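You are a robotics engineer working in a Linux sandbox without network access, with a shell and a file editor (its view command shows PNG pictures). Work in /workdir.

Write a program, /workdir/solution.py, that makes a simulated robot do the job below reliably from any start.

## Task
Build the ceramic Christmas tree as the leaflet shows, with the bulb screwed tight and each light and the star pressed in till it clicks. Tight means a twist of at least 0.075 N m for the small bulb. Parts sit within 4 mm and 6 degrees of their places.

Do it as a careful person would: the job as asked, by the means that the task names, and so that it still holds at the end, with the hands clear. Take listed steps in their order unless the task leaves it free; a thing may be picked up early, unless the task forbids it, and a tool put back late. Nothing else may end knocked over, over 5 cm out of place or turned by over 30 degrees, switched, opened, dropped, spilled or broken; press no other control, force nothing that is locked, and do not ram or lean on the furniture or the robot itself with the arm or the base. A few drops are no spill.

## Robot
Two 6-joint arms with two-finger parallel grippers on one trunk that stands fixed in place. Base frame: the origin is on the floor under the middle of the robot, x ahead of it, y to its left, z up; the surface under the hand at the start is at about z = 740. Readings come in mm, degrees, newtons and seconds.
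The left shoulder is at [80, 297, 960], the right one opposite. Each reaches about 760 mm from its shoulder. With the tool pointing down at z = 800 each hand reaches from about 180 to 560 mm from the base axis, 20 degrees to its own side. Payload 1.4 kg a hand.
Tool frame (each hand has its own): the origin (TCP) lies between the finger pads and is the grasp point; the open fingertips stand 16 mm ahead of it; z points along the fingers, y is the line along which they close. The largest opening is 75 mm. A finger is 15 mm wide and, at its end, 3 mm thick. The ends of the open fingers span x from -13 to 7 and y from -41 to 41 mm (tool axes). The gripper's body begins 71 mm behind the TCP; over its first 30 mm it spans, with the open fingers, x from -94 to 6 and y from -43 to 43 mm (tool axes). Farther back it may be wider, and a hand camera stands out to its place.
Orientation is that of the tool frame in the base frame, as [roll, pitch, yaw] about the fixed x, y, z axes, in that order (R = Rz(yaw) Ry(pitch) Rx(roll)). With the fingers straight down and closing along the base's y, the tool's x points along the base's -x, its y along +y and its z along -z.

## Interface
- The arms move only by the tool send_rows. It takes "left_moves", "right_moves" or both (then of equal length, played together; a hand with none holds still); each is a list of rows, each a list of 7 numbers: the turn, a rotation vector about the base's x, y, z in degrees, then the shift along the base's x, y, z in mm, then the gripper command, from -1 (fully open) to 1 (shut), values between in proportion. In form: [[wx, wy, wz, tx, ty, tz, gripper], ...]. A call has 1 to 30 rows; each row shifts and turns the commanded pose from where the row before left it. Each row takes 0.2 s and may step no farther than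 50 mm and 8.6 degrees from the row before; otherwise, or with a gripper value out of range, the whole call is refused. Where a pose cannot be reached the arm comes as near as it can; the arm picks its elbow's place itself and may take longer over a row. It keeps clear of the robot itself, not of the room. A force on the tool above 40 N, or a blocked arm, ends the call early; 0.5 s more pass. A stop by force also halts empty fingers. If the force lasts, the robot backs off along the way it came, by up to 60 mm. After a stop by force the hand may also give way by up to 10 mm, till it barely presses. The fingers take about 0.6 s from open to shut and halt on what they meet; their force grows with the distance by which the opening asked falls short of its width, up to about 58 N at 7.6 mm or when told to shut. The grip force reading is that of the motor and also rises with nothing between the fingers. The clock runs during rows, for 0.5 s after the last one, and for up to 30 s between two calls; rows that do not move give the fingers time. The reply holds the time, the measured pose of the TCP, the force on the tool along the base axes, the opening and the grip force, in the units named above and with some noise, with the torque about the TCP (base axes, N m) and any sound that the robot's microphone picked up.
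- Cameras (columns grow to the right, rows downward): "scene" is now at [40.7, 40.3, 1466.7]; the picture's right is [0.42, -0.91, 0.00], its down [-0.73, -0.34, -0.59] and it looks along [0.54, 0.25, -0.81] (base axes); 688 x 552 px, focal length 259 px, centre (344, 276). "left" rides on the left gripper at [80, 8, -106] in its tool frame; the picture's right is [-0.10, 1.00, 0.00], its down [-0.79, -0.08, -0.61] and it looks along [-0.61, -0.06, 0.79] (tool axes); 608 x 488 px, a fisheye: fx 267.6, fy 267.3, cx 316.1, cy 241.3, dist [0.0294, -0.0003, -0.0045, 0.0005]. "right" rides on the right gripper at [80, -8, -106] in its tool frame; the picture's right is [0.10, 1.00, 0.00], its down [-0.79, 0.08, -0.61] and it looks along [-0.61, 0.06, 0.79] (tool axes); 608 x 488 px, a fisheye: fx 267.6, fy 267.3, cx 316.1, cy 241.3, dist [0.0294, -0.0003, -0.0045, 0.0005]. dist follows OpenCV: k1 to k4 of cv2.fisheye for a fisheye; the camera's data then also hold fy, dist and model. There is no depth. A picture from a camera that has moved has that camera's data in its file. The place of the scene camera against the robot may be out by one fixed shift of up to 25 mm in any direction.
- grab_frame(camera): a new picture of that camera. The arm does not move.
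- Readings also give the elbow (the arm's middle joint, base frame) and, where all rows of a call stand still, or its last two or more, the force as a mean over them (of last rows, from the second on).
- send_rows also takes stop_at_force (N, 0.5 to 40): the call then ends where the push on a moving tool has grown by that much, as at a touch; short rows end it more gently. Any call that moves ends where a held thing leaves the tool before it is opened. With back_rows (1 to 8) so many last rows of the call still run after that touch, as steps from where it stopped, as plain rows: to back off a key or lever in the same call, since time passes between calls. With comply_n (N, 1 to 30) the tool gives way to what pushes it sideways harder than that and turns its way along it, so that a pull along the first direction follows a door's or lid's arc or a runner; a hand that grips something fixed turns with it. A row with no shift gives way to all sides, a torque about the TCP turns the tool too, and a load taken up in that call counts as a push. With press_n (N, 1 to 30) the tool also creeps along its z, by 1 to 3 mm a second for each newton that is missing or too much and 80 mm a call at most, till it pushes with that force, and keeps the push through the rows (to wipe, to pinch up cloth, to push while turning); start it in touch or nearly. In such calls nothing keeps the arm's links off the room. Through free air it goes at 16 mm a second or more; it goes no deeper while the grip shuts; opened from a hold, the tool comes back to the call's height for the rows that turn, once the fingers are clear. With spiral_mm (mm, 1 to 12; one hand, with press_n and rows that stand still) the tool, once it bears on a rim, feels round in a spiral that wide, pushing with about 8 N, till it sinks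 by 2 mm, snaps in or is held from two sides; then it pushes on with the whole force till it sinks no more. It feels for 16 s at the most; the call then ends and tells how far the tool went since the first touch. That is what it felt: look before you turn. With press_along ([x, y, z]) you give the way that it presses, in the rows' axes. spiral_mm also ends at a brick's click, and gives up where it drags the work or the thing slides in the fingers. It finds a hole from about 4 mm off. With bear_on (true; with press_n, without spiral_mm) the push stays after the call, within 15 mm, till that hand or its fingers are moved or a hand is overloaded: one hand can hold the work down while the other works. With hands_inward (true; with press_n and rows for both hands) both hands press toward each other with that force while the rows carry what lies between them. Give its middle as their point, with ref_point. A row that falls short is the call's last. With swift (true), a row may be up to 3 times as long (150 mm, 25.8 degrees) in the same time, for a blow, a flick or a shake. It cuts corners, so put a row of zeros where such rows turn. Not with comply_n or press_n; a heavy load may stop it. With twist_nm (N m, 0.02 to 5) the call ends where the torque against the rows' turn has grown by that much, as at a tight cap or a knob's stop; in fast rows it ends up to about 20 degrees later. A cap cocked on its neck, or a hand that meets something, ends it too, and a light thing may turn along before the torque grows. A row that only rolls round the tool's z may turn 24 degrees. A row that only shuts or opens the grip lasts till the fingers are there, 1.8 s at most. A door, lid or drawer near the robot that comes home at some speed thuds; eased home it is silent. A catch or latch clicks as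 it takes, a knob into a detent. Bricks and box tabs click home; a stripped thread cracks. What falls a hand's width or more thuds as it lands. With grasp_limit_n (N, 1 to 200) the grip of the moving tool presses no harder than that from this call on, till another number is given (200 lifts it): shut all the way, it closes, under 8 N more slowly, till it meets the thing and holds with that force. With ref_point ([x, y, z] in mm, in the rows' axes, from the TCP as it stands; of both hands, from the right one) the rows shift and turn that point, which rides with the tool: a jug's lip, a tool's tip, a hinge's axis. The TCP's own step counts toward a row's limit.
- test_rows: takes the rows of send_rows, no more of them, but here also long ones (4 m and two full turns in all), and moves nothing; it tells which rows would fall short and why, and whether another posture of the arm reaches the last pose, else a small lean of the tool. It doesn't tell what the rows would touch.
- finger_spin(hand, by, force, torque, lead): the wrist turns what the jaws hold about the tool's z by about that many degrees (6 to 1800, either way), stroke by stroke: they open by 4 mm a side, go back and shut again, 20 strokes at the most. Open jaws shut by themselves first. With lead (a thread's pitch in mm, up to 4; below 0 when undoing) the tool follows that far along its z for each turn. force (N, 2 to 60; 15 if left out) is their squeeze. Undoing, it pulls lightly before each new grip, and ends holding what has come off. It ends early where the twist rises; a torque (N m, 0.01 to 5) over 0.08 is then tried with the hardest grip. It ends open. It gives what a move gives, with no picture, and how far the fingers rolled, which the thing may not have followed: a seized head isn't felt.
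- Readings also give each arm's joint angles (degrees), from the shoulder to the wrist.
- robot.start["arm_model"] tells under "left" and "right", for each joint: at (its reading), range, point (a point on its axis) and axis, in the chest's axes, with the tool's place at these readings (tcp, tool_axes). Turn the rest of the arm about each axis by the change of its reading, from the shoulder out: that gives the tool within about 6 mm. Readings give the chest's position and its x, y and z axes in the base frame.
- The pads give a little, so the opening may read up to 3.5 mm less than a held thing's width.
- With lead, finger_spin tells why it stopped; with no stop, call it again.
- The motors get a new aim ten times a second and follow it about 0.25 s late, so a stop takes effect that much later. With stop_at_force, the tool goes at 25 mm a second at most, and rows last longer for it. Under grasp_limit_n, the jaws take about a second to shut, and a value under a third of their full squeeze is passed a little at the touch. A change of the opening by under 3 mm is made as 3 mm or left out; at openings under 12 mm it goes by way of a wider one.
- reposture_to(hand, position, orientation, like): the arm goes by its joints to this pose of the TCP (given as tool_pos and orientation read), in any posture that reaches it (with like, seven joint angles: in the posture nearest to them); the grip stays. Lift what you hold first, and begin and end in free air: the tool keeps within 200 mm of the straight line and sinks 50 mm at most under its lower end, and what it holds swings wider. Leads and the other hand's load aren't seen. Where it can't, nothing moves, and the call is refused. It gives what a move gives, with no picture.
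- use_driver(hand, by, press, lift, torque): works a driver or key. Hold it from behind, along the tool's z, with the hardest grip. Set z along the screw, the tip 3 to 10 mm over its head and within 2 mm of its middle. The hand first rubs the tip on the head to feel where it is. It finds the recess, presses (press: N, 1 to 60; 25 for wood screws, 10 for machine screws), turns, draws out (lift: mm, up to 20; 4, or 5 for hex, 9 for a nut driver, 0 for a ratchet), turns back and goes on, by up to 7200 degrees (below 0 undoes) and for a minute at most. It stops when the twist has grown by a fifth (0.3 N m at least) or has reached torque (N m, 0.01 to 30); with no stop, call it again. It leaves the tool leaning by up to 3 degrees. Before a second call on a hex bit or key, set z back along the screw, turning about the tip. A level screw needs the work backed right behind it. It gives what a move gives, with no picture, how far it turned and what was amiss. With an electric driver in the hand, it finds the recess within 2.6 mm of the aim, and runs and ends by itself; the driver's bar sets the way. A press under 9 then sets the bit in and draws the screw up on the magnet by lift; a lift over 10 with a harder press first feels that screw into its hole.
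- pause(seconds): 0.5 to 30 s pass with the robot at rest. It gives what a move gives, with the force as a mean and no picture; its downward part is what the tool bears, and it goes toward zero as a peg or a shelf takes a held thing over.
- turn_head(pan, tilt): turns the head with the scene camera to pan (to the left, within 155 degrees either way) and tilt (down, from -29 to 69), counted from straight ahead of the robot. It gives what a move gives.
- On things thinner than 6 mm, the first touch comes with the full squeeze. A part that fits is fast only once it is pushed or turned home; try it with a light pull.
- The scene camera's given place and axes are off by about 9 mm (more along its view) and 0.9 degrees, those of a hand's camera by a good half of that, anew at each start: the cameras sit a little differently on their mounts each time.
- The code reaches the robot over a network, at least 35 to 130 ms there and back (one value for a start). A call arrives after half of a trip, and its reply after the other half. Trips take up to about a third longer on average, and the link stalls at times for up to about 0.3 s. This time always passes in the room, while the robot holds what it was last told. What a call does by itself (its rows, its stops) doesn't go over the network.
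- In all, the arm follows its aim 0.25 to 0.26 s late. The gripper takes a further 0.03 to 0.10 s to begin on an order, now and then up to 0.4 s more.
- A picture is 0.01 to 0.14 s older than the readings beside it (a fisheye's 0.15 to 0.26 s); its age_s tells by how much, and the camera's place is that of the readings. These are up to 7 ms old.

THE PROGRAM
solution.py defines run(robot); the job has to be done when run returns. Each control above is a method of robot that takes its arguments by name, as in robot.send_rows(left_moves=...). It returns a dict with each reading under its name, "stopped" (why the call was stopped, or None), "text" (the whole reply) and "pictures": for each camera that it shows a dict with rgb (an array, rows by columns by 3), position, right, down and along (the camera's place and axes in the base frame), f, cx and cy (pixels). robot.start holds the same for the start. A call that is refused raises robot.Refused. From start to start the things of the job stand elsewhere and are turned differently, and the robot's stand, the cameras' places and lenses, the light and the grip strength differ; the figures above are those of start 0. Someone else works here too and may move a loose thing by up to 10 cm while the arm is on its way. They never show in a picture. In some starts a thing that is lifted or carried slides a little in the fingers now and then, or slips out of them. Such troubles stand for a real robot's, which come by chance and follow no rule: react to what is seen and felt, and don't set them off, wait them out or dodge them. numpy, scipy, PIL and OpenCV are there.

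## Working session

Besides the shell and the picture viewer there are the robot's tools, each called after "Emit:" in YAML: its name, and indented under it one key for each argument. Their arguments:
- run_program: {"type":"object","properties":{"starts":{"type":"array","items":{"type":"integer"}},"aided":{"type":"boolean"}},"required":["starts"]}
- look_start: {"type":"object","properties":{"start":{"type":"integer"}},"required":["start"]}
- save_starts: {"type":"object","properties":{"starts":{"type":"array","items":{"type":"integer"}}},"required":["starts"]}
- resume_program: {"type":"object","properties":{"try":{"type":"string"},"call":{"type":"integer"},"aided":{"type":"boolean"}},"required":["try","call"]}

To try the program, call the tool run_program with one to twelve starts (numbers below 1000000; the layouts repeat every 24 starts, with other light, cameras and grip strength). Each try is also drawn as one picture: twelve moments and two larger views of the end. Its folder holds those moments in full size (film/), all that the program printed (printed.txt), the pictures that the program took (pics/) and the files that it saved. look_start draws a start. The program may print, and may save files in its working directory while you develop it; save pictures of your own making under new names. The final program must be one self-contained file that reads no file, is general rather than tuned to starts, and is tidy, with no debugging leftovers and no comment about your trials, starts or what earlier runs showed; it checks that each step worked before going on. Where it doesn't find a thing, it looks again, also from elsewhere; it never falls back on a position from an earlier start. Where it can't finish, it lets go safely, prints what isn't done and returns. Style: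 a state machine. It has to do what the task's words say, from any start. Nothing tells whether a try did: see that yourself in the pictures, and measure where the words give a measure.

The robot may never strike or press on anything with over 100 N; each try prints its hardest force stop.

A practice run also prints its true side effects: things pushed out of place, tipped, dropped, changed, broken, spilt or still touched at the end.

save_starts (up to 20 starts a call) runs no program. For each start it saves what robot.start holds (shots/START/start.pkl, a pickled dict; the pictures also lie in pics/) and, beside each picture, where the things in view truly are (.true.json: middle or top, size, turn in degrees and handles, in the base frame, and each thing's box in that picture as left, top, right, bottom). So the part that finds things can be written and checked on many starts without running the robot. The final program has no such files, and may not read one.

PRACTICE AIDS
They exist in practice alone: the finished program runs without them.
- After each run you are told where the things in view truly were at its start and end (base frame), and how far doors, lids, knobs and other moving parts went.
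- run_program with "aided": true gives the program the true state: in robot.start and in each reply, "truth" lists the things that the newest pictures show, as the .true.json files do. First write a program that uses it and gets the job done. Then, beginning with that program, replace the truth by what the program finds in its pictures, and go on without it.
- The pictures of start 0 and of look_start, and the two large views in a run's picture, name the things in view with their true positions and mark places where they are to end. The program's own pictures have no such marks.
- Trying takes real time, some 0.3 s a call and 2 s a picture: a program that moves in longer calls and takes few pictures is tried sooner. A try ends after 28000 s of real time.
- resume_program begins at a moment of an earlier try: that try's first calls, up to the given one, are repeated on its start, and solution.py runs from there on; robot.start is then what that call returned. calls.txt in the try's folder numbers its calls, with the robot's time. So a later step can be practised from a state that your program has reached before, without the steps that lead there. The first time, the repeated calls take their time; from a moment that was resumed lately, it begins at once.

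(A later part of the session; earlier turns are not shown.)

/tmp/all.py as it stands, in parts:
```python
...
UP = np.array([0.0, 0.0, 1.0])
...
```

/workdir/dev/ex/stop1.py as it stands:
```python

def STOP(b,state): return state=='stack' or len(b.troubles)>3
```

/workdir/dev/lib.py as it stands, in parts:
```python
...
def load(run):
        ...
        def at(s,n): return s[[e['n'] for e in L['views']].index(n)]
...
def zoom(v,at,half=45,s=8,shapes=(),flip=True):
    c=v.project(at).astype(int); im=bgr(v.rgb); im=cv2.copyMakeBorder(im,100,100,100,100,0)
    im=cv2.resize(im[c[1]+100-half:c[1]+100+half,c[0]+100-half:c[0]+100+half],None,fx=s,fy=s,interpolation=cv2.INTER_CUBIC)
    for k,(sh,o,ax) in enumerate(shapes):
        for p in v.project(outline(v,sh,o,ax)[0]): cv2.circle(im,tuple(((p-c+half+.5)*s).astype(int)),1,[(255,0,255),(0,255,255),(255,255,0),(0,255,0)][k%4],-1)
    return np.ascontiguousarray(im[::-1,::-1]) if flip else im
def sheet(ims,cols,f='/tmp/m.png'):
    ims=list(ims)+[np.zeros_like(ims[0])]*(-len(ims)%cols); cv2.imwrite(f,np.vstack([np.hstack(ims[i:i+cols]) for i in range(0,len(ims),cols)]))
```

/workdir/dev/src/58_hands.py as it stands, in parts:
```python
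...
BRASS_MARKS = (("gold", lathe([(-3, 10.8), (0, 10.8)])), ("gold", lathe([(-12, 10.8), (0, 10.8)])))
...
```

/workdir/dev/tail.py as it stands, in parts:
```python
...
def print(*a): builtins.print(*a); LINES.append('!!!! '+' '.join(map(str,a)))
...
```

Emit:
run_program:
  starts: [121,122,123,124,125,126,127,128,129,130,131,132]
  aided: true

```text
start 121: the program ran to its end; ended at 537 s after 173 calls; force stops 0; side effects: none; picture: runs/040_start121/film.png
truly, at the start (base frame, mm): tree base middle [463.0, 249.0, 763.0], turned -85.0 degrees; large tree tier middle [575.0, 447.0, 776.0], turned -7.0 degrees; middle tree tier middle [379.0, 657.0, 773.0], turned -32.0 degrees; small tree tier middle [622.0, 638.0, 781.0], turned 41.0 degrees; small bulb middle [328.0, 140.0, 751.0], turned 146.0 degrees; red peg light middle [334.0, 205.0, 746.0], turned -5.0 degrees; red peg light middle [586.0, 240.0, 746.0], turned -103.0 degrees; red peg light middle [292.0, 2.0, 746.0], turned 59.0 degrees; red peg light middle [356.0, 27.0, 746.0], turned -178.0 degrees; red peg light middle [526.0, 130.0, 746.0], turned -3.0 degrees; red peg light middle [454.0, 136.0, 746.0], turned 101.0 degrees; yellow peg light middle [288.0, 375.0, 746.0], turned 110.0 degrees; yellow peg light middle [608.0, 168.0, 746.0], turned 75.0 degrees; yellow peg light middle [393.0, -211.0, 746.0], turned 61.0 degrees; yellow peg light middle [600.0, -24.0, 746.0], turned -87.0 degrees; yellow peg light middle [395.0, -110.0, 768.0], turned 85.0 degrees
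truly, at the end (base frame, mm): tree base middle [475.0, 185.0, 763.0], turned -134.0 degrees; large tree tier middle [575.0, 447.0, 776.0], turned -7.0 degrees; middle tree tier middle [379.0, 657.0, 773.0], turned -32.0 degrees; small tree tier middle [622.0, 638.0, 781.0], turned 41.0 degrees; small bulb middle [475.0, 185.0, 802.0], turned 170.0 degrees; red peg light middle [334.0, 205.0, 746.0], turned -5.0 degrees; red peg light middle [586.0, 240.0, 746.0], turned -103.0 degrees; red peg light middle [292.0, 2.0, 746.0], turned 59.0 degrees; red peg light middle [356.0, 27.0, 746.0], turned -178.0 degrees; red peg light middle [408.0, 42.0, 765.0], turned 45.0 degrees; red peg light middle [409.0, -42.0, 765.0], turned 37.0 degrees; yellow peg light middle [288.0, 375.0, 746.0], turned 110.0 degrees; yellow peg light middle [452.0, -88.0, 765.0], turned -171.0 degrees; yellow peg light middle [393.0, -211.0, 746.0], turned 61.0 degrees; yellow peg light middle [600.0, -24.0, 746.0], turned -87.0 degrees; yellow peg light middle [395.0, -110.0, 768.0], turned 85.0 degrees
 173 end stack real 650 {'send_rows': (119, 296), 'grab_frame': (49, 90), 'finger_spin': (4, 154), 'reposture_to': (1, 0)}

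start 122: the program ran to its end; ended at 326 s after 147 calls; force stops 0; side effects: tree bulb is still touched; picture: runs/040_start122/film.png
truly, at the start (base frame, mm): tree base middle [592.0, 217.0, 763.0], turned -156.0 degrees; large tree tier middle [564.0, 472.0, 776.0], turned -49.0 degrees; middle tree tier middle [376.0, 618.0, 773.0], turned -38.0 degrees; small tree tier middle [687.0, 727.0, 781.0], turned 121.0 degrees; small bulb middle [301.0, -49.0, 751.0], turned -175.0 degrees; red peg light middle [629.0, -30.0, 746.0], turned -96.0 degrees; red peg light middle [424.0, 301.0, 746.0], turned -32.0 degrees; red peg light middle [376.0, 213.0, 746.0], turned 4.0 degrees; red peg light middle [319.0, -118.0, 746.0], turned -177.0 degrees; red peg light middle [358.0, -179.0, 746.0], turned -8.0 degrees; red peg light middle [453.0, -232.0, 746.0], turned 10.0 degrees; yellow peg light middle [345.0, 29.0, 746.0], turned -100.0 degrees; yellow peg light middle [448.0, 198.0, 746.0], turned 9.0 degrees; yellow peg light middle [309.0, 227.0, 746.0], turned 36.0 degrees; yellow peg light middle [640.0, 42.0, 746.0], turned 60.0 degrees; yellow peg light middle [580.0, -83.0, 746.0], turned 45.0 degrees
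truly, at the end (base frame, mm): tree base middle [482.0, 171.0, 768.0], turned -163.0 degrees; large tree tier middle [564.0, 472.0, 776.0], turned -49.0 degrees; middle tree tier middle [376.0, 618.0, 773.0], turned -38.0 degrees; small tree tier middle [687.0, 727.0, 781.0], turned 121.0 degrees; small bulb middle [486.0, 172.0, 875.0], turned -107.0 degrees; red peg light middle [629.0, -30.0, 746.0], turned -96.0 degrees; red peg light middle [424.0, 301.0, 746.0], turned -32.0 degrees; red peg light middle [406.0, 38.0, 765.0], turned -135.0 degrees; red peg light middle [319.0, -118.0, 746.0], turned -177.0 degrees; red peg light middle [358.0, -179.0, 746.0], turned -8.0 degrees; red peg light middle [453.0, -232.0, 746.0], turned 10.0 degrees; yellow peg light middle [345.0, 29.0, 746.0], turned -100.0 degrees; yellow peg light middle [450.0, 40.0, 765.0], turned 26.0 degrees; yellow peg light middle [309.0, 227.0, 746.0], turned 36.0 degrees; yellow peg light middle [640.0, 42.0, 746.0], turned 60.0 degrees; blue peg light middle [402.0, -49.0, 765.0], turned -144.0 degrees
set_bulb: the bulb and its place are not seen well enough
recover: there is no place to lay the bulb
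recover: there is no place to lay the bulb
recover: there is no place to lay the bulb
 147 end recover real 478 {'send_rows': (106, 284), 'grab_frame': (41, 75)}

start 123: the program ran to its end; ended at 461 s after 157 calls; force stops 0; side effects: none; picture: runs/040_start123/film.png
truly, at the start (base frame, mm): tree base middle [482.0, 148.0, 763.0], turned -90.0 degrees; large tree tier middle [556.0, 368.0, 776.0], turned -36.0 degrees; middle tree tier middle [456.0, 617.0, 773.0], turned 48.0 degrees; small tree tier middle [670.0, 590.0, 781.0], turned -5.0 degrees; small bulb middle [293.0, -102.0, 751.0], turned 130.0 degrees; red peg light middle [324.0, -165.0, 746.0], turned 97.0 degrees; red peg light middle [592.0, 162.0, 746.0], turned -100.0 degrees; red peg light middle [352.0, 141.0, 746.0], turned -6.0 degrees; red peg light middle [563.0, 12.0, 746.0], turned 156.0 degrees; red peg light middle [559.0, -198.0, 746.0], turned 75.0 degrees; red peg light middle [631.0, -110.0, 746.0], turned 64.0 degrees; yellow peg light middle [408.0, -285.0, 746.0], turned -52.0 degrees; yellow peg light middle [656.0, 70.0, 746.0], turned -40.0 degrees; yellow peg light middle [610.0, -293.0, 746.0], turned -124.0 degrees; yellow peg light middle [678.0, -37.0, 746.0], turned 36.0 degrees; yellow peg light middle [290.0, -12.0, 746.0], turned -51.0 degrees
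truly, at the end (base frame, mm): tree base middle [490.0, 150.0, 763.0], turned -105.0 degrees; large tree tier middle [556.0, 368.0, 776.0], turned -36.0 degrees; middle tree tier middle [456.0, 617.0, 773.0], turned 48.0 degrees; small tree tier middle [670.0, 590.0, 781.0], turned -5.0 degrees; small bulb middle [490.0, 150.0, 802.0], turned -148.0 degrees; red peg light middle [324.0, -165.0, 746.0], turned 97.0 degrees; red peg light middle [407.0, -60.0, 765.0], turned 36.0 degrees; red peg light middle [352.0, 141.0, 746.0], turned -6.0 degrees; red peg light middle [406.0, -144.0, 765.0], turned 26.0 degrees; red peg light middle [559.0, -198.0, 746.0], turned 75.0 degrees; red peg light middle [631.0, -110.0, 746.0], turned 64.0 degrees; yellow peg light middle [408.0, -285.0, 746.0], turned -52.0 degrees; yellow peg light middle [449.0, -184.0, 765.0], turned 16.0 degrees; yellow peg light middle [610.0, -293.0, 746.0], turned -124.0 degrees; yellow peg light middle [678.0, -37.0, 746.0], turned 36.0 degrees; yellow peg light middle [290.0, -12.0, 746.0], turned -51.0 degrees
 157 end stack real 585 {'send_rows': (106, 272), 'grab_frame': (46, 84), 'finger_spin': (4, 122), 'reposture_to': (1, 0)}

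start 124: the program ran to its end; ended at 502 s after 183 calls; force stops 0; side effects: none; picture: runs/040_start124/film.png
truly, at the start (base frame, mm): tree base middle [491.0, 341.0, 763.0], turned 29.0 degrees; large tree tier middle [476.0, 560.0, 776.0], turned 5.0 degrees; middle tree tier middle [326.0, 769.0, 773.0], turned 96.0 degrees; small tree tier middle [525.0, 795.0, 781.0], turned 155.0 degrees; small bulb middle [302.0, -168.0, 751.0], turned -118.0 degrees; red peg light middle [385.0, -159.0, 746.0], turned 95.0 degrees; red peg light middle [320.0, -118.0, 746.0], turned -116.0 degrees; red peg light middle [534.0, 69.0, 746.0], turned -166.0 degrees; red peg light middle [250.0, -110.0, 746.0], turned 126.0 degrees; red peg light middle [471.0, 147.0, 746.0], turned 121.0 degrees; red peg light middle [238.0, 77.0, 746.0], turned -59.0 degrees; yellow peg light middle [267.0, 27.0, 746.0], turned -27.0 degrees; yellow peg light middle [338.0, 188.0, 746.0], turned -166.0 degrees; yellow peg light middle [516.0, -136.0, 746.0], turned 45.0 degrees; yellow peg light middle [597.0, 152.0, 746.0], turned -142.0 degrees; yellow peg light middle [438.0, -133.0, 746.0], turned 10.0 degrees
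truly, at the end (base frame, mm): tree base middle [429.0, 238.0, 763.0], turned -10.0 degrees; large tree tier middle [476.0, 560.0, 776.0], turned 5.0 degrees; middle tree tier middle [326.0, 769.0, 773.0], turned 96.0 degrees; small bulb middle [429.0, 238.0, 802.0], turned -156.0 degrees; red peg light middle [385.0, -159.0, 746.0], turned 95.0 degrees; red peg light middle [320.0, -118.0, 746.0], turned -116.0 degrees; red peg light middle [534.0, 69.0, 746.0], turned -166.0 degrees; red peg light middle [250.0, -110.0, 746.0], turned 126.0 degrees; red peg light middle [355.0, -41.0, 765.0], turned 41.0 degrees; red peg light middle [238.0, 77.0, 746.0], turned -59.0 degrees; yellow peg light middle [267.0, 27.0, 746.0], turned -27.0 degrees; yellow peg light middle [354.0, 4.0, 765.0], turned -120.0 degrees; yellow peg light middle [516.0, -136.0, 746.0], turned 45.0 degrees; yellow peg light middle [597.0, 152.0, 746.0], turned -142.0 degrees; yellow peg light middle [438.0, -133.0, 746.0], turned 10.0 degrees; blue peg light middle [266.0, -38.0, 746.0], turned 158.0 degrees
plan: there is no place for the tree that both arms reach
 183 end stack real 634 {'send_rows': (124, 319), 'grab_frame': (52, 91), 'reposture_to': (3, 2), 'finger_spin': (4, 101)}

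start 125: the program ran to its end; ended at 289 s after 135 calls; force stops 0; side effects: tree bulb is still touched; picture: runs/040_start125/film.png
truly, at the start (base frame, mm): tree base middle [450.0, 200.0, 763.0], turned -90.0 degrees; large tree tier middle [449.0, 424.0, 776.0], turned -45.0 degrees; middle tree tier middle [353.0, 595.0, 773.0], turned -42.0 degrees; small tree tier middle [667.0, 548.0, 781.0], turned -130.0 degrees; small bulb middle [292.0, -142.0, 751.0], turned 154.0 degrees; red peg light middle [307.0, 187.0, 746.0], turned 140.0 degrees; red peg light middle [251.0, -145.0, 746.0], turned 81.0 degrees; red peg light middle [411.0, 88.0, 746.0], turned -63.0 degrees; red peg light middle [542.0, -142.0, 746.0], turned 157.0 degrees; red peg light middle [323.0, 124.0, 746.0], turned 134.0 degrees; red peg light middle [245.0, 58.0, 746.0], turned -175.0 degrees; yellow peg light middle [473.0, -250.0, 746.0], turned -46.0 degrees; yellow peg light middle [589.0, 129.0, 746.0], turned 8.0 degrees; yellow peg light middle [593.0, -15.0, 746.0], turned -163.0 degrees; yellow peg light middle [255.0, 113.0, 746.0], turned 16.0 degrees; yellow peg light middle [269.0, -47.0, 746.0], turned -10.0 degrees
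truly, at the end (base frame, mm): tree base middle [450.0, 200.0, 763.0], turned -90.0 degrees; large tree tier middle [386.0, 446.0, 776.0], turned -45.0 degrees; middle tree tier middle [353.0, 595.0, 773.0], turned -42.0 degrees; small tree tier middle [667.0, 548.0, 781.0], turned -130.0 degrees; small bulb middle [451.0, 199.0, 867.0], turned -150.0 degrees; red peg light middle [307.0, 187.0, 746.0], turned 140.0 degrees; red peg light middle [251.0, -145.0, 746.0], turned 81.0 degrees; red peg light middle [403.0, -94.0, 765.0], turned 16.0 degrees; red peg light middle [323.0, 124.0, 746.0], turned 134.0 degrees; red peg light middle [245.0, 58.0, 746.0], turned -175.0 degrees; yellow peg light middle [589.0, 129.0, 746.0], turned 8.0 degrees; yellow peg light middle [593.0, -15.0, 746.0], turned -163.0 degrees; yellow peg light middle [255.0, 113.0, 746.0], turned 16.0 degrees; yellow peg light middle [269.0, -47.0, 746.0], turned -10.0 degrees; blue peg light middle [358.0, -51.0, 765.0], turned 40.0 degrees; blue peg light middle [363.0, 120.0, 746.0], turned -92.0 degrees
set_bulb: the bulb and its place are not seen well enough
recover: there is no place to lay the bulb
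recover: there is no place to lay the bulb
recover: there is no place to lay the bulb
 135 end recover real 423 {'send_rows': (88, 227), 'grab_frame': (47, 90)}

start 126: the program ran to its end; ended at 725 s after 301 calls; force stops 0; side effects: none; picture: runs/040_start126/film.png
truly, at the start (base frame, mm): tree base middle [500.0, 250.0, 763.0], turned -90.0 degrees; large tree tier middle [498.0, 471.0, 776.0], turned -23.0 degrees; middle tree tier middle [396.0, 727.0, 773.0], turned -141.0 degrees; small tree tier middle [577.0, 694.0, 781.0], turned 176.0 degrees; small bulb middle [445.0, 116.0, 751.0], turned -151.0 degrees; red peg light middle [476.0, -241.0, 746.0], turned 26.0 degrees; red peg light middle [299.0, -54.0, 746.0], turned 66.0 degrees; red peg light middle [619.0, 271.0, 746.0], turned 161.0 degrees; red peg light middle [520.0, 125.0, 746.0], turned -113.0 degrees; red peg light middle [310.0, 102.0, 746.0], turned 64.0 degrees; red peg light middle [444.0, -29.0, 768.0], turned -112.0 degrees; yellow peg light middle [351.0, 323.0, 746.0], turned -83.0 degrees; yellow peg light middle [290.0, 212.0, 746.0], turned -112.0 degrees; yellow peg light middle [323.0, 15.0, 746.0], turned -86.0 degrees; yellow peg light middle [593.0, -73.0, 746.0], turned -65.0 degrees; yellow peg light middle [342.0, 232.0, 746.0], turned 168.0 degrees
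truly, at the end (base frame, mm): tree base middle [501.0, 210.0, 763.0], turned -137.0 degrees; large tree tier middle [498.0, 471.0, 776.0], turned -23.0 degrees; middle tree tier middle [396.0, 727.0, 773.0], turned -141.0 degrees; small tree tier middle [577.0, 694.0, 781.0], turned 176.0 degrees; small bulb middle [501.0, 210.0, 802.0], turned -142.0 degrees; red peg light middle [476.0, -241.0, 746.0], turned 26.0 degrees; red peg light middle [299.0, -54.0, 746.0], turned 66.0 degrees; red peg light middle [460.0, 18.0, 765.0], turned 56.0 degrees; red peg light middle [409.0, 14.0, 765.0], turned -137.0 degrees; red peg light middle [310.0, 102.0, 746.0], turned 64.0 degrees; red peg light middle [444.0, -29.0, 768.0], turned -112.0 degrees; yellow peg light middle [351.0, 323.0, 746.0], turned -83.0 degrees; yellow peg light middle [290.0, 212.0, 746.0], turned -112.0 degrees; yellow peg light middle [323.0, 15.0, 746.0], turned -86.0 degrees; yellow peg light middle [465.0, -107.0, 765.0], turned 25.0 degrees; yellow peg light middle [342.0, 232.0, 746.0], turned 168.0 degrees
plan: there is no place for the tree that both arms reach
clear: the blue light is not where it was
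plan: there is no place for the tree that both arms reach
 301 end stack real 875 {'send_rows': (207, 468), 'grab_frame': (83, 138), 'reposture_to': (7, 5), 'finger_spin': (4, 136)}

start 127: the program ran to its end; ended at 314 s after 136 calls; force stops 0; side effects: tree bulb is still touched; picture: runs/040_start127/film.png
truly, at the start (base frame, mm): tree base middle [451.0, 162.0, 763.0], turned -44.0 degrees; large tree tier middle [442.0, 431.0, 776.0], turned 4.0 degrees; middle tree tier middle [339.0, 672.0, 773.0], turned -80.0 degrees; small tree tier middle [550.0, 633.0, 781.0], turned 43.0 degrees; small bulb middle [526.0, -178.0, 751.0], turned -130.0 degrees; red peg light middle [288.0, 148.0, 746.0], turned 86.0 degrees; red peg light middle [618.0, -24.0, 746.0], turned 117.0 degrees; red peg light middle [244.0, -35.0, 746.0], turned 155.0 degrees; red peg light middle [425.0, -269.0, 746.0], turned 55.0 degrees; red peg light middle [606.0, -114.0, 746.0], turned 118.0 degrees; red peg light middle [373.0, -289.0, 746.0], turned 30.0 degrees; yellow peg light middle [265.0, 71.0, 746.0], turned 133.0 degrees; yellow peg light middle [553.0, -97.0, 746.0], turned 114.0 degrees; yellow peg light middle [321.0, 237.0, 746.0], turned 113.0 degrees; yellow peg light middle [475.0, 38.0, 746.0], turned 101.0 degrees; yellow peg light middle [366.0, -216.0, 746.0], turned 95.0 degrees
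truly, at the end (base frame, mm): tree base middle [451.0, 162.0, 763.0], turned -44.0 degrees; large tree tier middle [442.0, 431.0, 776.0], turned 4.0 degrees; middle tree tier middle [339.0, 672.0, 773.0], turned -80.0 degrees; small tree tier middle [550.0, 633.0, 781.0], turned 43.0 degrees; small bulb middle [447.0, 155.0, 868.0], turned -140.0 degrees; red peg light middle [288.0, 148.0, 746.0], turned 86.0 degrees; red peg light middle [359.0, -51.0, 765.0], turned 38.0 degrees; red peg light middle [244.0, -35.0, 746.0], turned 155.0 degrees; red peg light middle [373.0, -289.0, 746.0], turned 30.0 degrees; yellow peg light middle [265.0, 71.0, 746.0], turned 133.0 degrees; yellow peg light middle [553.0, -97.0, 746.0], turned 114.0 degrees; yellow peg light middle [321.0, 237.0, 746.0], turned 113.0 degrees; yellow peg light middle [400.0, -46.0, 765.0], turned 23.0 degrees; yellow peg light middle [366.0, -216.0, 746.0], turned 95.0 degrees; blue peg light middle [257.0, -91.0, 746.0], turned -24.0 degrees; blue peg light middle [295.0, -36.0, 746.0], turned 80.0 degrees
set_bulb: the bulb and its place are not seen well enough
recover: there is no place to lay the bulb
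recover: there is no place to lay the bulb
recover: there is no place to lay the bulb
 136 end recover real 460 {'send_rows': (96, 272), 'grab_frame': (40, 76)}

start 128: the program ran to its end; ended at 461 s after 172 calls; force stops 0; side effects: none; picture: runs/040_start128/film.png
truly, at the start (base frame, mm): tree base middle [572.0, 138.0, 763.0], turned 90.0 degrees; large tree tier middle [474.0, 408.0, 776.0], turned -29.0 degrees; middle tree tier middle [385.0, 588.0, 773.0], turned -44.0 degrees; small tree tier middle [729.0, 563.0, 781.0], turned 101.0 degrees; small bulb middle [309.0, -131.0, 751.0], turned -109.0 degrees; red peg light middle [414.0, 240.0, 746.0], turned -54.0 degrees; red peg light middle [299.0, -252.0, 746.0], turned -78.0 degrees; red peg light middle [341.0, -185.0, 746.0], turned 131.0 degrees; red peg light middle [609.0, -104.0, 746.0], turned -163.0 degrees; red peg light middle [289.0, 126.0, 746.0], turned 79.0 degrees; red peg light middle [286.0, -43.0, 746.0], turned 136.0 degrees; yellow peg light middle [452.0, 124.0, 746.0], turned -1.0 degrees; yellow peg light middle [291.0, 77.0, 746.0], turned 174.0 degrees; yellow peg light middle [345.0, 222.0, 746.0], turned 54.0 degrees; yellow peg light middle [599.0, -17.0, 746.0], turned 90.0 degrees; yellow peg light middle [384.0, 163.0, 746.0], turned 15.0 degrees
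truly, at the end (base frame, mm): tree base middle [491.0, 175.0, 763.0], turned 88.0 degrees; large tree tier middle [474.0, 408.0, 776.0], turned -29.0 degrees; middle tree tier middle [385.0, 588.0, 773.0], turned -44.0 degrees; small tree tier middle [729.0, 563.0, 781.0], turned 101.0 degrees; small bulb middle [491.0, 175.0, 802.0], turned -137.0 degrees; red peg light middle [305.0, -15.0, 746.0], turned -131.0 degrees; red peg light middle [299.0, -252.0, 746.0], turned -78.0 degrees; red peg light middle [341.0, -185.0, 746.0], turned 131.0 degrees; red peg light middle [609.0, -104.0, 746.0], turned -163.0 degrees; red peg light middle [289.0, 126.0, 746.0], turned 79.0 degrees; red peg light middle [286.0, -43.0, 746.0], turned 136.0 degrees; yellow peg light middle [402.0, -53.0, 765.0], turned -145.0 degrees; yellow peg light middle [291.0, 77.0, 746.0], turned 174.0 degrees; yellow peg light middle [345.0, 222.0, 746.0], turned 54.0 degrees; yellow peg light middle [599.0, -17.0, 746.0], turned 90.0 degrees; yellow peg light middle [451.0, -10.0, 765.0], turned -144.0 degrees
 172 end stack real 606 {'send_rows': (118, 292), 'grab_frame': (49, 91), 'finger_spin': (4, 108), 'reposture_to': (1, 1)}

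start 129: the program ran to its end; ended at 466 s after 162 calls; force stops 0; side effects: none; picture: runs/040_start129/film.png
truly, at the start (base frame, mm): tree base middle [494.0, 106.0, 763.0], turned 90.0 degrees; large tree tier middle [520.0, 315.0, 776.0], turned -30.0 degrees; middle tree tier middle [426.0, 439.0, 773.0], turned -54.0 degrees; small tree tier middle [675.0, 534.0, 781.0], turned 17.0 degrees; small bulb middle [665.0, -305.0, 751.0], turned -125.0 degrees; red peg light middle [319.0, -276.0, 746.0], turned 105.0 degrees; red peg light middle [562.0, -353.0, 746.0], turned 167.0 degrees; red peg light middle [316.0, -169.0, 746.0], turned -84.0 degrees; red peg light middle [318.0, 19.0, 746.0], turned 93.0 degrees; red peg light middle [611.0, -93.0, 746.0], turned 41.0 degrees; red peg light middle [419.0, -3.0, 746.0], turned -38.0 degrees; yellow peg light middle [651.0, -190.0, 746.0], turned 3.0 degrees; yellow peg light middle [334.0, -214.0, 746.0], turned 65.0 degrees; yellow peg light middle [325.0, -94.0, 746.0], turned -169.0 degrees; yellow peg light middle [344.0, -340.0, 746.0], turned -22.0 degrees; yellow peg light middle [567.0, -190.0, 746.0], turned 144.0 degrees
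truly, at the end (base frame, mm): tree base middle [487.0, 108.0, 763.0], turned 71.0 degrees; large tree tier middle [520.0, 315.0, 776.0], turned -30.0 degrees; middle tree tier middle [426.0, 439.0, 773.0], turned -54.0 degrees; small tree tier middle [675.0, 534.0, 781.0], turned 17.0 degrees; small bulb middle [487.0, 108.0, 802.0], turned 171.0 degrees; red peg light middle [319.0, -276.0, 746.0], turned 105.0 degrees; red peg light middle [562.0, -353.0, 746.0], turned 167.0 degrees; red peg light middle [316.0, -169.0, 746.0], turned -84.0 degrees; red peg light middle [318.0, 19.0, 746.0], turned 93.0 degrees; red peg light middle [611.0, -93.0, 746.0], turned 41.0 degrees; red peg light middle [419.0, -3.0, 746.0], turned -38.0 degrees; yellow peg light middle [651.0, -190.0, 746.0], turned 3.0 degrees; yellow peg light middle [334.0, -214.0, 746.0], turned 65.0 degrees; yellow peg light middle [325.0, -94.0, 746.0], turned -169.0 degrees; yellow peg light middle [344.0, -340.0, 746.0], turned -22.0 degrees; yellow peg light middle [567.0, -190.0, 746.0], turned 144.0 degrees
 162 end stack real 609 {'send_rows': (109, 290), 'grab_frame': (48, 87), 'finger_spin': (4, 134), 'reposture_to': (1, 1)}

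start 130: the program ran to its end; ended at 390 s after 128 calls; force stops 0; side effects: none; picture: runs/040_start130/film.png
truly, at the start (base frame, mm): tree base middle [398.0, 202.0, 763.0], turned 2.0 degrees; large tree tier middle [449.0, 450.0, 776.0], turned -29.0 degrees; middle tree tier middle [334.0, 543.0, 773.0], turned -36.0 degrees; small tree tier middle [676.0, 687.0, 781.0], turned -117.0 degrees; small bulb middle [287.0, 84.0, 751.0], turned 148.0 degrees; red peg light middle [486.0, -234.0, 746.0], turned -116.0 degrees; red peg light middle [482.0, 75.0, 746.0], turned -164.0 degrees; red peg light middle [502.0, 171.0, 746.0], turned -95.0 degrees; red peg light middle [550.0, 232.0, 746.0], turned -8.0 degrees; red peg light middle [379.0, -274.0, 746.0], turned 124.0 degrees; red peg light middle [538.0, -19.0, 746.0], turned -58.0 degrees; yellow peg light middle [633.0, -60.0, 746.0], turned 70.0 degrees; yellow peg light middle [238.0, -114.0, 746.0], turned -24.0 degrees; yellow peg light middle [245.0, -184.0, 746.0], turned -121.0 degrees; yellow peg light middle [556.0, 167.0, 746.0], turned -59.0 degrees; yellow peg light middle [264.0, 3.0, 746.0], turned -66.0 degrees
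truly, at the end (base frame, mm): tree base middle [398.0, 201.0, 763.0], turned 2.0 degrees; large tree tier middle [449.0, 450.0, 776.0], turned -29.0 degrees; middle tree tier middle [334.0, 543.0, 773.0], turned -36.0 degrees; small tree tier middle [676.0, 687.0, 781.0], turned -117.0 degrees; small bulb middle [398.0, 201.0, 802.0], turned -115.0 degrees; red peg light middle [486.0, -234.0, 746.0], turned -116.0 degrees; red peg light middle [482.0, 75.0, 746.0], turned -164.0 degrees; red peg light middle [353.0, -96.0, 765.0], turned -144.0 degrees; red peg light middle [550.0, 232.0, 746.0], turned -8.0 degrees; red peg light middle [379.0, -274.0, 746.0], turned 124.0 degrees; red peg light middle [538.0, -19.0, 746.0], turned -58.0 degrees; yellow peg light middle [633.0, -60.0, 746.0], turned 70.0 degrees; yellow peg light middle [238.0, -114.0, 746.0], turned -24.0 degrees; yellow peg light middle [245.0, -184.0, 746.0], turned -121.0 degrees; yellow peg light middle [556.0, 167.0, 746.0], turned -59.0 degrees; yellow peg light middle [264.0, 3.0, 746.0], turned -66.0 degrees
 128 end stack real 528 {'send_rows': (83, 225), 'grab_frame': (40, 74), 'finger_spin': (4, 113), 'reposture_to': (1, 0)}

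start 131: the program ran to its end; ended at 516 s after 182 calls; force stops 0; side effects: none; picture: runs/040_start131/film.png
truly, at the start (base frame, mm): tree base middle [412.0, 139.0, 763.0], turned -168.0 degrees; large tree tier middle [482.0, 360.0, 776.0], turned -29.0 degrees; middle tree tier middle [337.0, 530.0, 773.0], turned -48.0 degrees; small tree tier middle [529.0, 586.0, 781.0], turned -54.0 degrees; small bulb middle [532.0, -179.0, 751.0], turned -141.0 degrees; red peg light middle [267.0, -110.0, 746.0], turned 109.0 degrees; red peg light middle [288.0, 263.0, 746.0], turned -94.0 degrees; red peg light middle [414.0, -347.0, 746.0], turned -55.0 degrees; red peg light middle [542.0, -7.0, 746.0], turned 74.0 degrees; red peg light middle [248.0, -11.0, 746.0], turned 77.0 degrees; red peg light middle [541.0, 50.0, 746.0], turned -164.0 degrees; yellow peg light middle [593.0, 119.0, 746.0], turned 60.0 degrees; yellow peg light middle [271.0, -208.0, 746.0], turned 54.0 degrees; yellow peg light middle [293.0, -53.0, 746.0], turned -96.0 degrees; yellow peg light middle [372.0, -250.0, 746.0], turned -34.0 degrees; yellow peg light middle [430.0, 18.0, 746.0], turned -60.0 degrees
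truly, at the end (base frame, mm): tree base middle [412.0, 138.0, 763.0], turned -169.0 degrees; large tree tier middle [482.0, 360.0, 776.0], turned -29.0 degrees; middle tree tier middle [337.0, 530.0, 773.0], turned -48.0 degrees; small tree tier middle [529.0, 586.0, 781.0], turned -54.0 degrees; small bulb middle [412.0, 138.0, 802.0], turned -147.0 degrees; red peg light middle [267.0, -110.0, 746.0], turned 109.0 degrees; red peg light middle [288.0, 263.0, 746.0], turned -94.0 degrees; red peg light middle [414.0, -347.0, 746.0], turned -55.0 degrees; red peg light middle [542.0, -7.0, 746.0], turned 74.0 degrees; red peg light middle [248.0, -11.0, 746.0], turned 77.0 degrees; red peg light middle [541.0, 50.0, 746.0], turned -164.0 degrees; yellow peg light middle [593.0, 119.0, 746.0], turned 60.0 degrees; yellow peg light middle [271.0, -208.0, 746.0], turned 54.0 degrees; yellow peg light middle [293.0, -53.0, 746.0], turned -96.0 degrees; yellow peg light middle [372.0, -250.0, 746.0], turned -34.0 degrees; yellow peg light middle [430.0, 18.0, 746.0], turned -60.0 degrees
tighten: the bulb does not come tight
 182 end stack real 672 {'send_rows': (112, 303), 'grab_frame': (55, 102), 'finger_spin': (11, 136), 'reposture_to': (4, 2)}

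start 132: the program ran to its end; ended at 704 s after 307 calls; force stops 0; side effects: tree yellow3 is still touched; picture: runs/040_start132/film.png
truly, at the start (base frame, mm): tree base middle [539.0, 193.0, 763.0], turned 165.0 degrees; large tree tier middle [518.0, 399.0, 776.0], turned -13.0 degrees; middle tree tier middle [431.0, 566.0, 773.0], turned -28.0 degrees; small tree tier middle [627.0, 640.0, 781.0], turned 30.0 degrees; small bulb middle [397.0, -216.0, 751.0], turned -15.0 degrees; red peg light middle [649.0, -184.0, 746.0], turned -76.0 degrees; red peg light middle [467.0, 60.0, 746.0], turned -129.0 degrees; red peg light middle [315.0, -129.0, 746.0], turned 53.0 degrees; red peg light middle [622.0, 20.0, 746.0], turned 166.0 degrees; red peg light middle [303.0, -67.0, 746.0], turned 140.0 degrees; red peg light middle [308.0, 198.0, 746.0], turned -126.0 degrees; yellow peg light middle [318.0, 332.0, 746.0], turned 103.0 degrees; yellow peg light middle [397.0, 236.0, 746.0], turned 112.0 degrees; yellow peg light middle [328.0, 130.0, 746.0], turned 7.0 degrees; yellow peg light middle [588.0, 67.0, 746.0], turned -144.0 degrees; yellow peg light middle [296.0, -9.0, 746.0], turned -78.0 degrees
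truly, at the end (base frame, mm): tree base middle [505.0, 173.0, 763.0], turned 149.0 degrees; large tree tier middle [518.0, 399.0, 776.0], turned -13.0 degrees; middle tree tier middle [431.0, 566.0, 773.0], turned -28.0 degrees; small tree tier middle [627.0, 640.0, 781.0], turned 30.0 degrees; small bulb middle [505.0, 173.0, 802.0], turned -101.0 degrees; red peg light middle [495.0, -140.0, 765.0], turned -160.0 degrees; red peg light middle [406.0, -90.0, 765.0], turned 29.0 degrees; red peg light middle [315.0, -129.0, 746.0], turned 53.0 degrees; red peg light middle [622.0, 20.0, 746.0], turned 166.0 degrees; red peg light middle [303.0, -67.0, 746.0], turned 140.0 degrees; red peg light middle [308.0, 198.0, 746.0], turned -126.0 degrees; yellow peg light middle [318.0, 332.0, 746.0], turned 103.0 degrees; yellow peg light middle [397.0, 236.0, 746.0], turned 112.0 degrees; yellow peg light middle [328.0, 127.0, 746.0], turned -80.0 degrees; yellow peg light middle [583.0, 72.0, 763.0], turned -54.0 degrees; yellow peg light middle [296.0, -9.0, 746.0], turned -78.0 degrees
plan: there is no place for the tree that both arms reach
clear: the yellow light lies elsewhere
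tighten: the bulb does not come tight
plan: there is no place for the tree that both arms reach
clear: a pose lies out of the left arm's reach
recover: there is no place to lay the yellow light
 307 end recover real 863 {'send_rows': (205, 462), 'grab_frame': (87, 143), 'reposture_to': (7, 4), 'finger_spin': (8, 126)}
```

```bash
cd /workdir
grep -h -A3 -B1 "offset" runs/040_start12{2,5,7}/log.txt | cut -c1-220 | head -50; grep -h "offset\|depth" runs/040_start12{1,3,4,6,8,9}/log.txt runs/040_start13*/log.txt | cut -c1-200
```

```text
 138   again base True [496.4 161.4 783. ] d [  6.5 -15.    0. ] yaw -6.2 0.0 [([482.0, 171.0, 768.0], -163.0, 5, [738.0, 797.0])]
 141   offset miss [ -1.9   5.2 -11.4] mouth [492.8 167.2 790.5]  g [-3.6  5.8  3.5] 0.97 | g [-1.1 -1.3  1.1] 0.53 | g [ 0.  -0.3 -1.2] 0.96 | g [ 2.3  1.8 -0.3] 1.00
 142   descend r at [484.  160.5 829.2] err [ 0.1 -0.4 -0.9] F [-0.4 -0.1  1.2]
 144   offset FAILED ['g [-2.6  5.3  8.4] 0.35', 'g [ 1.1 -2.7  8.5] 0.61', 'g [0.  0.  0.1] 0.98', 'g [ 2.1  2.4 -2.4] 1.00']
!!!! set_bulb: the bulb and its place are not seen well enough
 144 == recover t None real 473
 145   lift r gap 20.5 F [ 0.  -0.2 -0.8]
--
 114   again base True [440. 200. 783.] d [-1.6  0.   0. ] yaw 0.0 0.0 [([450.0, 200.0, 763.0], -90.0, 0, [740.0, 787.0])]
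 117   offset miss [  0.8  -0.9 -17.4] mouth [441.7 198.5 786. ]  g [ 1.7 -1.5 -1. ] 0.99 | g [0.3 0.2 0.3] 0.51 | g [-0.1 -0.  -0.5] 0.98 | g [-0.3 -0.3 -0.2] 0.97
 118   descend r at [438.  193.4 823.9] err [-1.5 -1.4 -0.7] F [0.2 0.8 1.3]
 120   offset miss [ 3.5 -0.8 -3.2] mouth [442.5 198.1 786.6]  g [ 0.8 -0.4  0.6] 0.94 | g [ 2.7 -1.3  8.1] 0.79 | g [ 0.2 -0.   0.4] 1.00 | g [-2.6  1.1 -8.8] 0.79
 121   descend r at [438.7 193.2 824. ] err [-1.  -0.6 -1.5] F [-0.8 -0.6  0.7]
 123   offset miss [ 1.6 -1.6 -2.2] mouth [443.5 197.5 787.1]  g [ 1.  -0.6  0.5] 0.85 | g [ 2.1 -1.2  6.7] 0.81 | g [0.1 0.  0.4] 0.89 | g [-2.1  1.7 -8.3] 0.85
 124   descend r at [439.3 192.  824.3] err [-0.5  0.8  0. ] F [ 0.5 -0.1  0.7]
 126   offset miss [ 1.1  0.8 -4.2] mouth [442.2 198.4 786.6]  g [-1.4  0.8 -0.5] 0.97 | g [ 1.8 -2.   7.4] 0.63 | g [-0.1 -0.  -0.4] 0.98 | g [-2.5  1.2 -9. ] 0.94
 127   descend r at [438.3 193.3 824.1] err [ 0.5 -0.1 -1.4] F [-0.3 -1.2  1.8]
 129   offset miss [ 0.7  1.4 -2.8] mouth [441.4 198.8 786.6]  g [-0.7  0.5  0. ] 1.00 | g [ 2.2 -1.5  7.4] 0.70 | g [ 0.1 -0.   0.2] 0.95 | g [-2.1  1.  -7.3] 0.75
 130   descend r at [437.5 193.8 823.9] err [ 0.8 -1.7  0.2] F [1.  0.2 1.2]
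 132   offset FAILED ['g [ 0.8 -0.4  0.3] 0.97', 'g [ 0.3  0.7 -0.4] 0.43', 'g [-0.  -0.  -0.2] 0.98', 'g [-0.6  0.3 -2. ] 0.91']
!!!! set_bulb: the bulb and its place are not seen well enough
 132 == recover t None real 418
 133   lift r gap 20.4 F [ 0.8  0.1 -1.2]
--
 127   again base True [456.1 155.5 783. ] d [-0.5 -2.9  0. ] yaw 0.0 0.0 [([451.0, 162.0, 763.0], -44.0, 0, [740.0, 787.0])]
 130   offset miss [  1.3   0.5 -18.8] mouth [455.5 155.  784.7]  g [-0.5 -0.5 -2.3] 1.00 | g [0.1 0.  0.1] 0.52 | g [ 0.6 -0.6 -0.5] 1.00 | g [-0.3 -0.1 -0.6] 1.00
 131   descend r at [449.7 149.6 823.3] err [-0.7 -3.  -2. ] F [0.3 0.1 1.2]
 133   offset FAILED ['g [ 6.6 -2.8  9.4] 0.42', 'g [ 3.  -1.6  9.2] 0.79', 'g [-0.1  0.  -0.1] 0.95', 'g [1.9 1.  2.1] 0.88']
!!!! set_bulb: the bulb and its place are not seen well enough
 133 == recover t None real 454
 134   lift r gap 20.5 F [-0.1  0.8 -1.6]
 141   offset miss [ -0.6  -6.1 -19.2] mouth [449.6 205.7 786. ]  g [ 5.7 -4.2 -1. ] 0.98 | g [0.6 0.3 0.9] 0.54 | g [-0.4  0.  -1.5] 0.98 | g [-0.5 -0.1 -1.1] 1.00
 144   offset miss [ 1.4 -0.7 -3. ] mouth [450.1 205.5 786.6]  g [ 0.5 -0.2  0.5] 0.95 | g [ 1.8 -1.5  6.8] 0.69 | g [0.1 0.1 0.7] 0.98 | g [-1.7  2.  -8.3] 0.81
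 147   offset miss [ 4.  -1.3 -3.9] mouth [450.5 205.2 786.5]  g [ 0.4 -0.3 -0.1] 0.87 | g [ 2.5 -0.4  6.5] 0.77 | g [ 0.  -0.  -0.1] 0.98 | g [-3.   0.5 -8.8] 0.88
 150   offset miss [-0.4 -0.3 -4.7] mouth [450.1 205.6 786.9]  g [-0.4  0.4  0.4] 0.92 | g [ 2.5 -0.9  7.3] 0.62 | g [ 0.2 -0.1 -0.1] 1.00 | g [-2.6  0.8 -8.6] 0.97
 153   offset miss [-0.2  0.7 -3.6] mouth [449.1 206.2 786.3]  g [-1.   0.6 -0.6] 0.97 | g [ 2.2 -0.9  6.7] 0.63 | g [ 0.2 -0.1  0. ] 0.98 | g [-2.1  0.9 -7.5] 0.53
 155   depth 4.0 ['g [-0.2  0.2  0.7] 0.71']
 128   offset miss [  2.6  -4.6 -15.8] mouth [478.9 139.2 786.7]  g [ 4.5 -5.5 -0.3] 0.99 | g [-0.1 -0.1  0. ] 0.52 | g [ 0.2 -0.8 -1.9] 0.98 | g [-0.2  0.2 -1. ] 1.00
 131   offset miss [ 2.1  2.4 -3.1] mouth [478.  140.4 786.7]  g [-0.9  1.2  0.1] 0.80 | g [ 1.2 -1.8  6. ] 0.67 | g [ 0.1 -0.   0.2] 0.95 | g [-1.5  1.9 -7.8] 0.88
 134   offset miss [ 1.9  1.8 -1.8] mouth [477.1 141.6 786.9]  g [-0.9  1.2  0.2] 0.80 | g [ 1.4 -1.5  5.7] 0.74 | g [-0.1  0.1 -0.1] 0.93 | g [-1.9  1.8 -8.1] 0.84
 137   offset miss [ 1.8 -0.3 -4.4] mouth [477.3 141.3 786.8]  g [ 0.2 -0.3 -0.1] 0.99 | g [ 1.7 -1.9  6.9] 0.70 | g [ 0.1 -0.1  0.1] 0.98 | g [-2.   1.5 -7.7] 0.73
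 139   depth 4.2 ['g [-0.6  0.7 -0.3] 0.74']
 160   offset miss [ -0.5  -0.2 -15.3] mouth [393.4 244.4 786.4]  g [-1.4  0.5 -0.6] 1.00 | g [ 1.9 -1.1  6. ] 0.81 | g [-0.4 -0.3 -2.3] 1.00 | g [-1.4  1.2 -6.8] 1.00
 163   offset miss [ 1.6 -0.1 -1. ] mouth [393.7 244.3 786.6]  g [ 0.3 -0.1  0.2] 0.89 | g [ 2.9 -0.8  7.9] 0.75 | g [-0.1 -0.2 -1.1] 0.88 | g [-1.6  1.9 -7.6] 0.94
 165   depth 5.1 ['g [0.  0.1 0.5] 0.80']
 269   offset miss [  2.1  -9.2 -16.8] mouth [456.5 206.6 786. ]  g [ 7.9 -5.3 -1. ] 0.97 | g [ 0.2 -0.   0.4] 0.51 | g [ 0.7 -0.6 -0.7] 1.00 | g [-0.1  0.2 -0.7] 1.00
 272   offset miss [ 3.8  1.3 -3.8] mouth [455.1 207.5 785.7]  g [-1.4  0.8 -0.3] 0.99 | g [ 2.2 -0.6  6.3] 0.71 | g [-0.   0.1  0.3] 1.00 | g [-3.3  0.1 -9. ] 0.94
 275   offset miss [ 0.6  1.2 -4.4] mouth [454.2 208.1 785.9]  g [-0.9  0.6  0.2] 1.00 | g [ 2.2 -1.4  7.3] 0.63 | g [ 0.  -0.  -0.1] 1.00 | g [-2.6  0.7 -8.6] 1.00
 278   offset miss [ 0.6  1.1 -3.9] mouth [454.5 207.8 785.6]  g [ 0.3 -0.3 -0.3] 1.00 | g [ 2.  -1.4  7. ] 0.69 | g [-0.1  0.  -0.1] 1.00 | g [-2.4  0.7 -7.9] 0.75
 281   offset miss [ 0.6  0.4 -4.5] mouth [454.1 208.  785.3]  g [-0.4  0.2 -0.3] 1.00 | g [ 2.2 -1.4  7.6] 0.63 | g [0. 0. 0.] 1.00 | g [-2.4  0.9 -8.5] 0.94
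 283   depth 4.1 ['g [-0.5  0.3  0. ] 0.79']
 140   offset miss [  0.6  -4.5 -17.2] mouth [497.8 168.  784.7]  g [ 3.5 -5.  -2.3] 0.99 | g [-0.5 -0.5  0.3] 0.53 | g [ 0.6 -0.9 -0.8] 1.00 | g [ 0.2  0.7 -1.7] 1.00
 143   offset miss [ 2.5 -0.3 -2.6] mouth [496.8 169.3 785. ]  g [-1.   1.3  0.3] 0.77 | g [ 1.7 -1.9  7. ] 0.77 | g [0.  0.  0.1] 0.91 | g [-0.8  2.9 -8.9] 0.84
 146   offset miss [ 3.1 -0.9 -1. ] mouth [496.9 169.4 785.5]  g [0.1 0.  0.5] 0.75 | g [ 1.7 -1.9  7.2] 0.81 | g [-0.1  0.  -0.4] 0.91 | g [-0.6  2.4 -7.2] 0.81
 149   offset miss [ 1.9 -0.8 -3.2] mouth [497.4 168.7 784.9]  g [ 0.4 -0.7 -0.6] 0.83 | g [ 1.4 -2.   6.8] 0.75 | g [0.1 0.  0.5] 1.00 | g [-1.   2.7 -9. ] 0.88
 152   offset miss [ 1.9 -0.6 -3.3] mouth [497.7 168.3 785. ]  g [ 0.3 -0.3  0.1] 0.83 | g [ 1.5 -2.2  7.5] 0.75 | g [0. 0. 0.] 0.96 | g [-1.   2.7 -9. ] 0.88
 154   depth 4.1 ['g [-0.6  0.9  0.8] 0.68']
 130   offset miss [ -1.4  -3.  -17.2] mouth [473.5  96.2 784.8]  g [ 1.2 -2.8 -2.2] 1.00 | g [0.3 0.1 0.3] 0.54 | g [ 0.2 -0.8 -1.7] 1.00 | g [ 1.6  1.8 -1.9] 1.00
 133   offset miss [ 4.4  1.1 -2.3] mouth [472.8  97.5 785.5]  g [-0.7  1.3  0.7] 0.80 | g [ 3.1 -1.5  8.5] 0.76 | g [0.  0.  0.1] 0.93 | g [ 0.1  3.2 -8.8] 0.90
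 136   offset miss [ 3.6  1.4 -1.7] mouth [472.4  98.  785.3]  g [-0.4  0.4 -0.2] 0.80 | g [ 3.2 -1.4  8.4] 0.75 | g [-0.1 -0.  -0.4] 0.93 | g [ 0.1  3.4 -9. ] 0.81
 139   offset miss [ 0.6  1.3 -3.8] mouth [472.4  98.2 785.7]  g [-0.1  0.3  0.4] 0.97 | g [ 2.2 -2.6  9.5] 0.62 | g [0.1 0.1 0.5] 1.00 | g [ 1.3  4.  -9.1] 0.94
 142   offset miss [ 1.4  0.2 -3.6] mouth [472.   98.9 786.1]  g [-0.4  0.7  0.5] 0.88 | g [ 2.1 -2.7  9.5] 0.63 | g [ 0. -0.  0.] 0.98 | g [ 1.1  3.8 -8.8] 0.91
 144   depth 3.8 ['g [-0.4  0.6 -0.1] 0.80']
 105   offset miss [  2.7  -1.8 -16.2] mouth [397.6 197.1 786.7]  g [ 2.  -1.4 -0.3] 1.00 | g [0.3 0.2 0.4] 0.51 | g [ 0.3 -0.4 -0.7] 1.00 | g [ 0.2 -0.1  0.7] 0.70
 108   offset miss [ 2.   0.1 -2.2] mouth [398.2 196.8 787. ]  g [ 0.6 -0.3  0.3] 0.85 | g [ 2.6 -0.6  7. ] 0.81 | g [ 0.2 -0.   0.4] 0.98 | g [-2.3  1.4 -8.6] 0.81
 110   depth 3.8 ['g [-0.4  0.3  0.5] 0.79']
 107   offset miss [  2.6  -7.4 -15. ] mouth [417.4 126.5 786.7]  g [ 4.3 -5.2 -0.3] 1.00 | g [ 0.2 -0.   0.4] 0.54 | g [-0.1 -0.4 -1.8] 1.00 | g [-0.1  0.5 -1.3] 1.00
 110   offset miss [ 3.5  0.4 -2.9] mouth [417.  127.  786.7]  g [-0.4  0.5  0.1] 0.83 | g [ 1.6 -1.   5.1] 0.79 | g [ 0.1 -0.   0.2] 0.95 | g [-1.6  2.2 -8.6] 0.91
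 113   offset miss [ 2.3  1.3 -2.9] mouth [416.  128.2 787.2]  g [-0.9  1.2  0.4] 0.83 | g [ 1.7 -1.3  5.7] 0.70 | g [-0.   0.   0.1] 0.96 | g [-1.2  2.6 -8.8] 0.81
 116   offset miss [ 1.8  0.6 -4.2] mouth [415.9 128.4 786.9]  g [-0.2  0.1 -0.2] 0.97 | g [ 1.4 -1.3  5.1] 0.62 | g [ 0.  -0.  -0.1] 1.00 | g [-1.1  2.7 -8.8] 0.85
 118   depth 3.8 ['g [-0.1  0.1 -0.1] 0.79']
 196   offset miss [  0.6  -4.6 -18.8] mouth [485.5 178.8 786.2]  g [ 3.4 -2.8 -0.8] 1.00 | g [ 1.8 -1.9  7.3] 0.70 | g [ 0.7 -0.4  0.7] 0.94 | g [-1.8  0.7 -7.4] 0.97
 199   offset miss [ 4.2 -2.2 -2.6] mouth [486.6 177.9 785.8]  g [ 1.1 -0.9 -0.4] 0.75 | g [ 2.1 -1.2  6.8] 0.75 | g [ 0.1 -0.   0.3] 0.94 | g [-2.9  0.6 -8.2] 0.84
 202   offset miss [ 1.9 -1.  -2.8] mouth [486.2 178.3 786.1]  g [-0.4  0.3  0.3] 0.84 | g [ 1.6 -1.9  6.9] 0.75 | g [-0.1  0.  -0.2] 0.96 | g [-2.1  1.7 -8.8] 0.72
 205   offset miss [ 2.6 -0.4 -3.9] mouth [486.1 178.4 786.5]  g [-0.1  0.2  0.4] 0.90 | g [ 1.8 -1.9  7.5] 0.69 | g [ 0. -0.  0.] 0.94 | g [-2.5  1.  -8.4] 0.88
 208   offset miss [-1.2  0.4 -1.3] mouth [485.1 179.3 786.8]  g [-1.   0.8  0.3] 0.77 | g [ 0.3 -3.1  6.6] 0.75 | g [-0.   0.  -0.1] 0.94 | g [-1.1  2.8 -8.6] 0.66
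 211   offset miss [ 4.1  0.5 -3.6] mouth [485.  179.3 786.2]  g [-0.2  0.  -0.6] 0.95 | g [ 2.2 -1.6  7.6] 0.67 | g [-0.   0.   0.1] 0.96 | g [-2.8  0.5 -8.1] 0.75
 214   offset miss [ 0.7 -0.2 -3.5] mouth [485.5 178.9 786.1]  g [ 0.5 -0.4 -0.1] 0.90 | g [ 1.9 -1.8  7.5] 0.73 | g [0.  0.  0.1] 0.94 | g [-1.8  0.9 -6.4] 0.66
 216   depth 4.7 ['g [-0.6  0.5  0. ] 0.72']
```

```bash
cd /workdir/dev; cat > t.py <<'E'
from lib import *
ims=[]
for run,ns in (('040_start125',(116,117,119,120,131,132)),('040_start127',(132,133))):
    b,V,S=load(run)
    for n in ns:
        v=V.at(n+1) if n+1 in [e['n'] for e in V.entries] else None
        if v is None: print('no',n,[e['n'] for e in V.entries][-12:]); continue
        m=b.scene.base.foot+47*UP
        ims.append(zoom(v,m+8*UP,45,5,[(BRASS_MARKS[v.arm.name=='left'][1],m,np.eye(3))]))
sheet(ims,4)
E
python3 t.py
```

```text
(no output)
```

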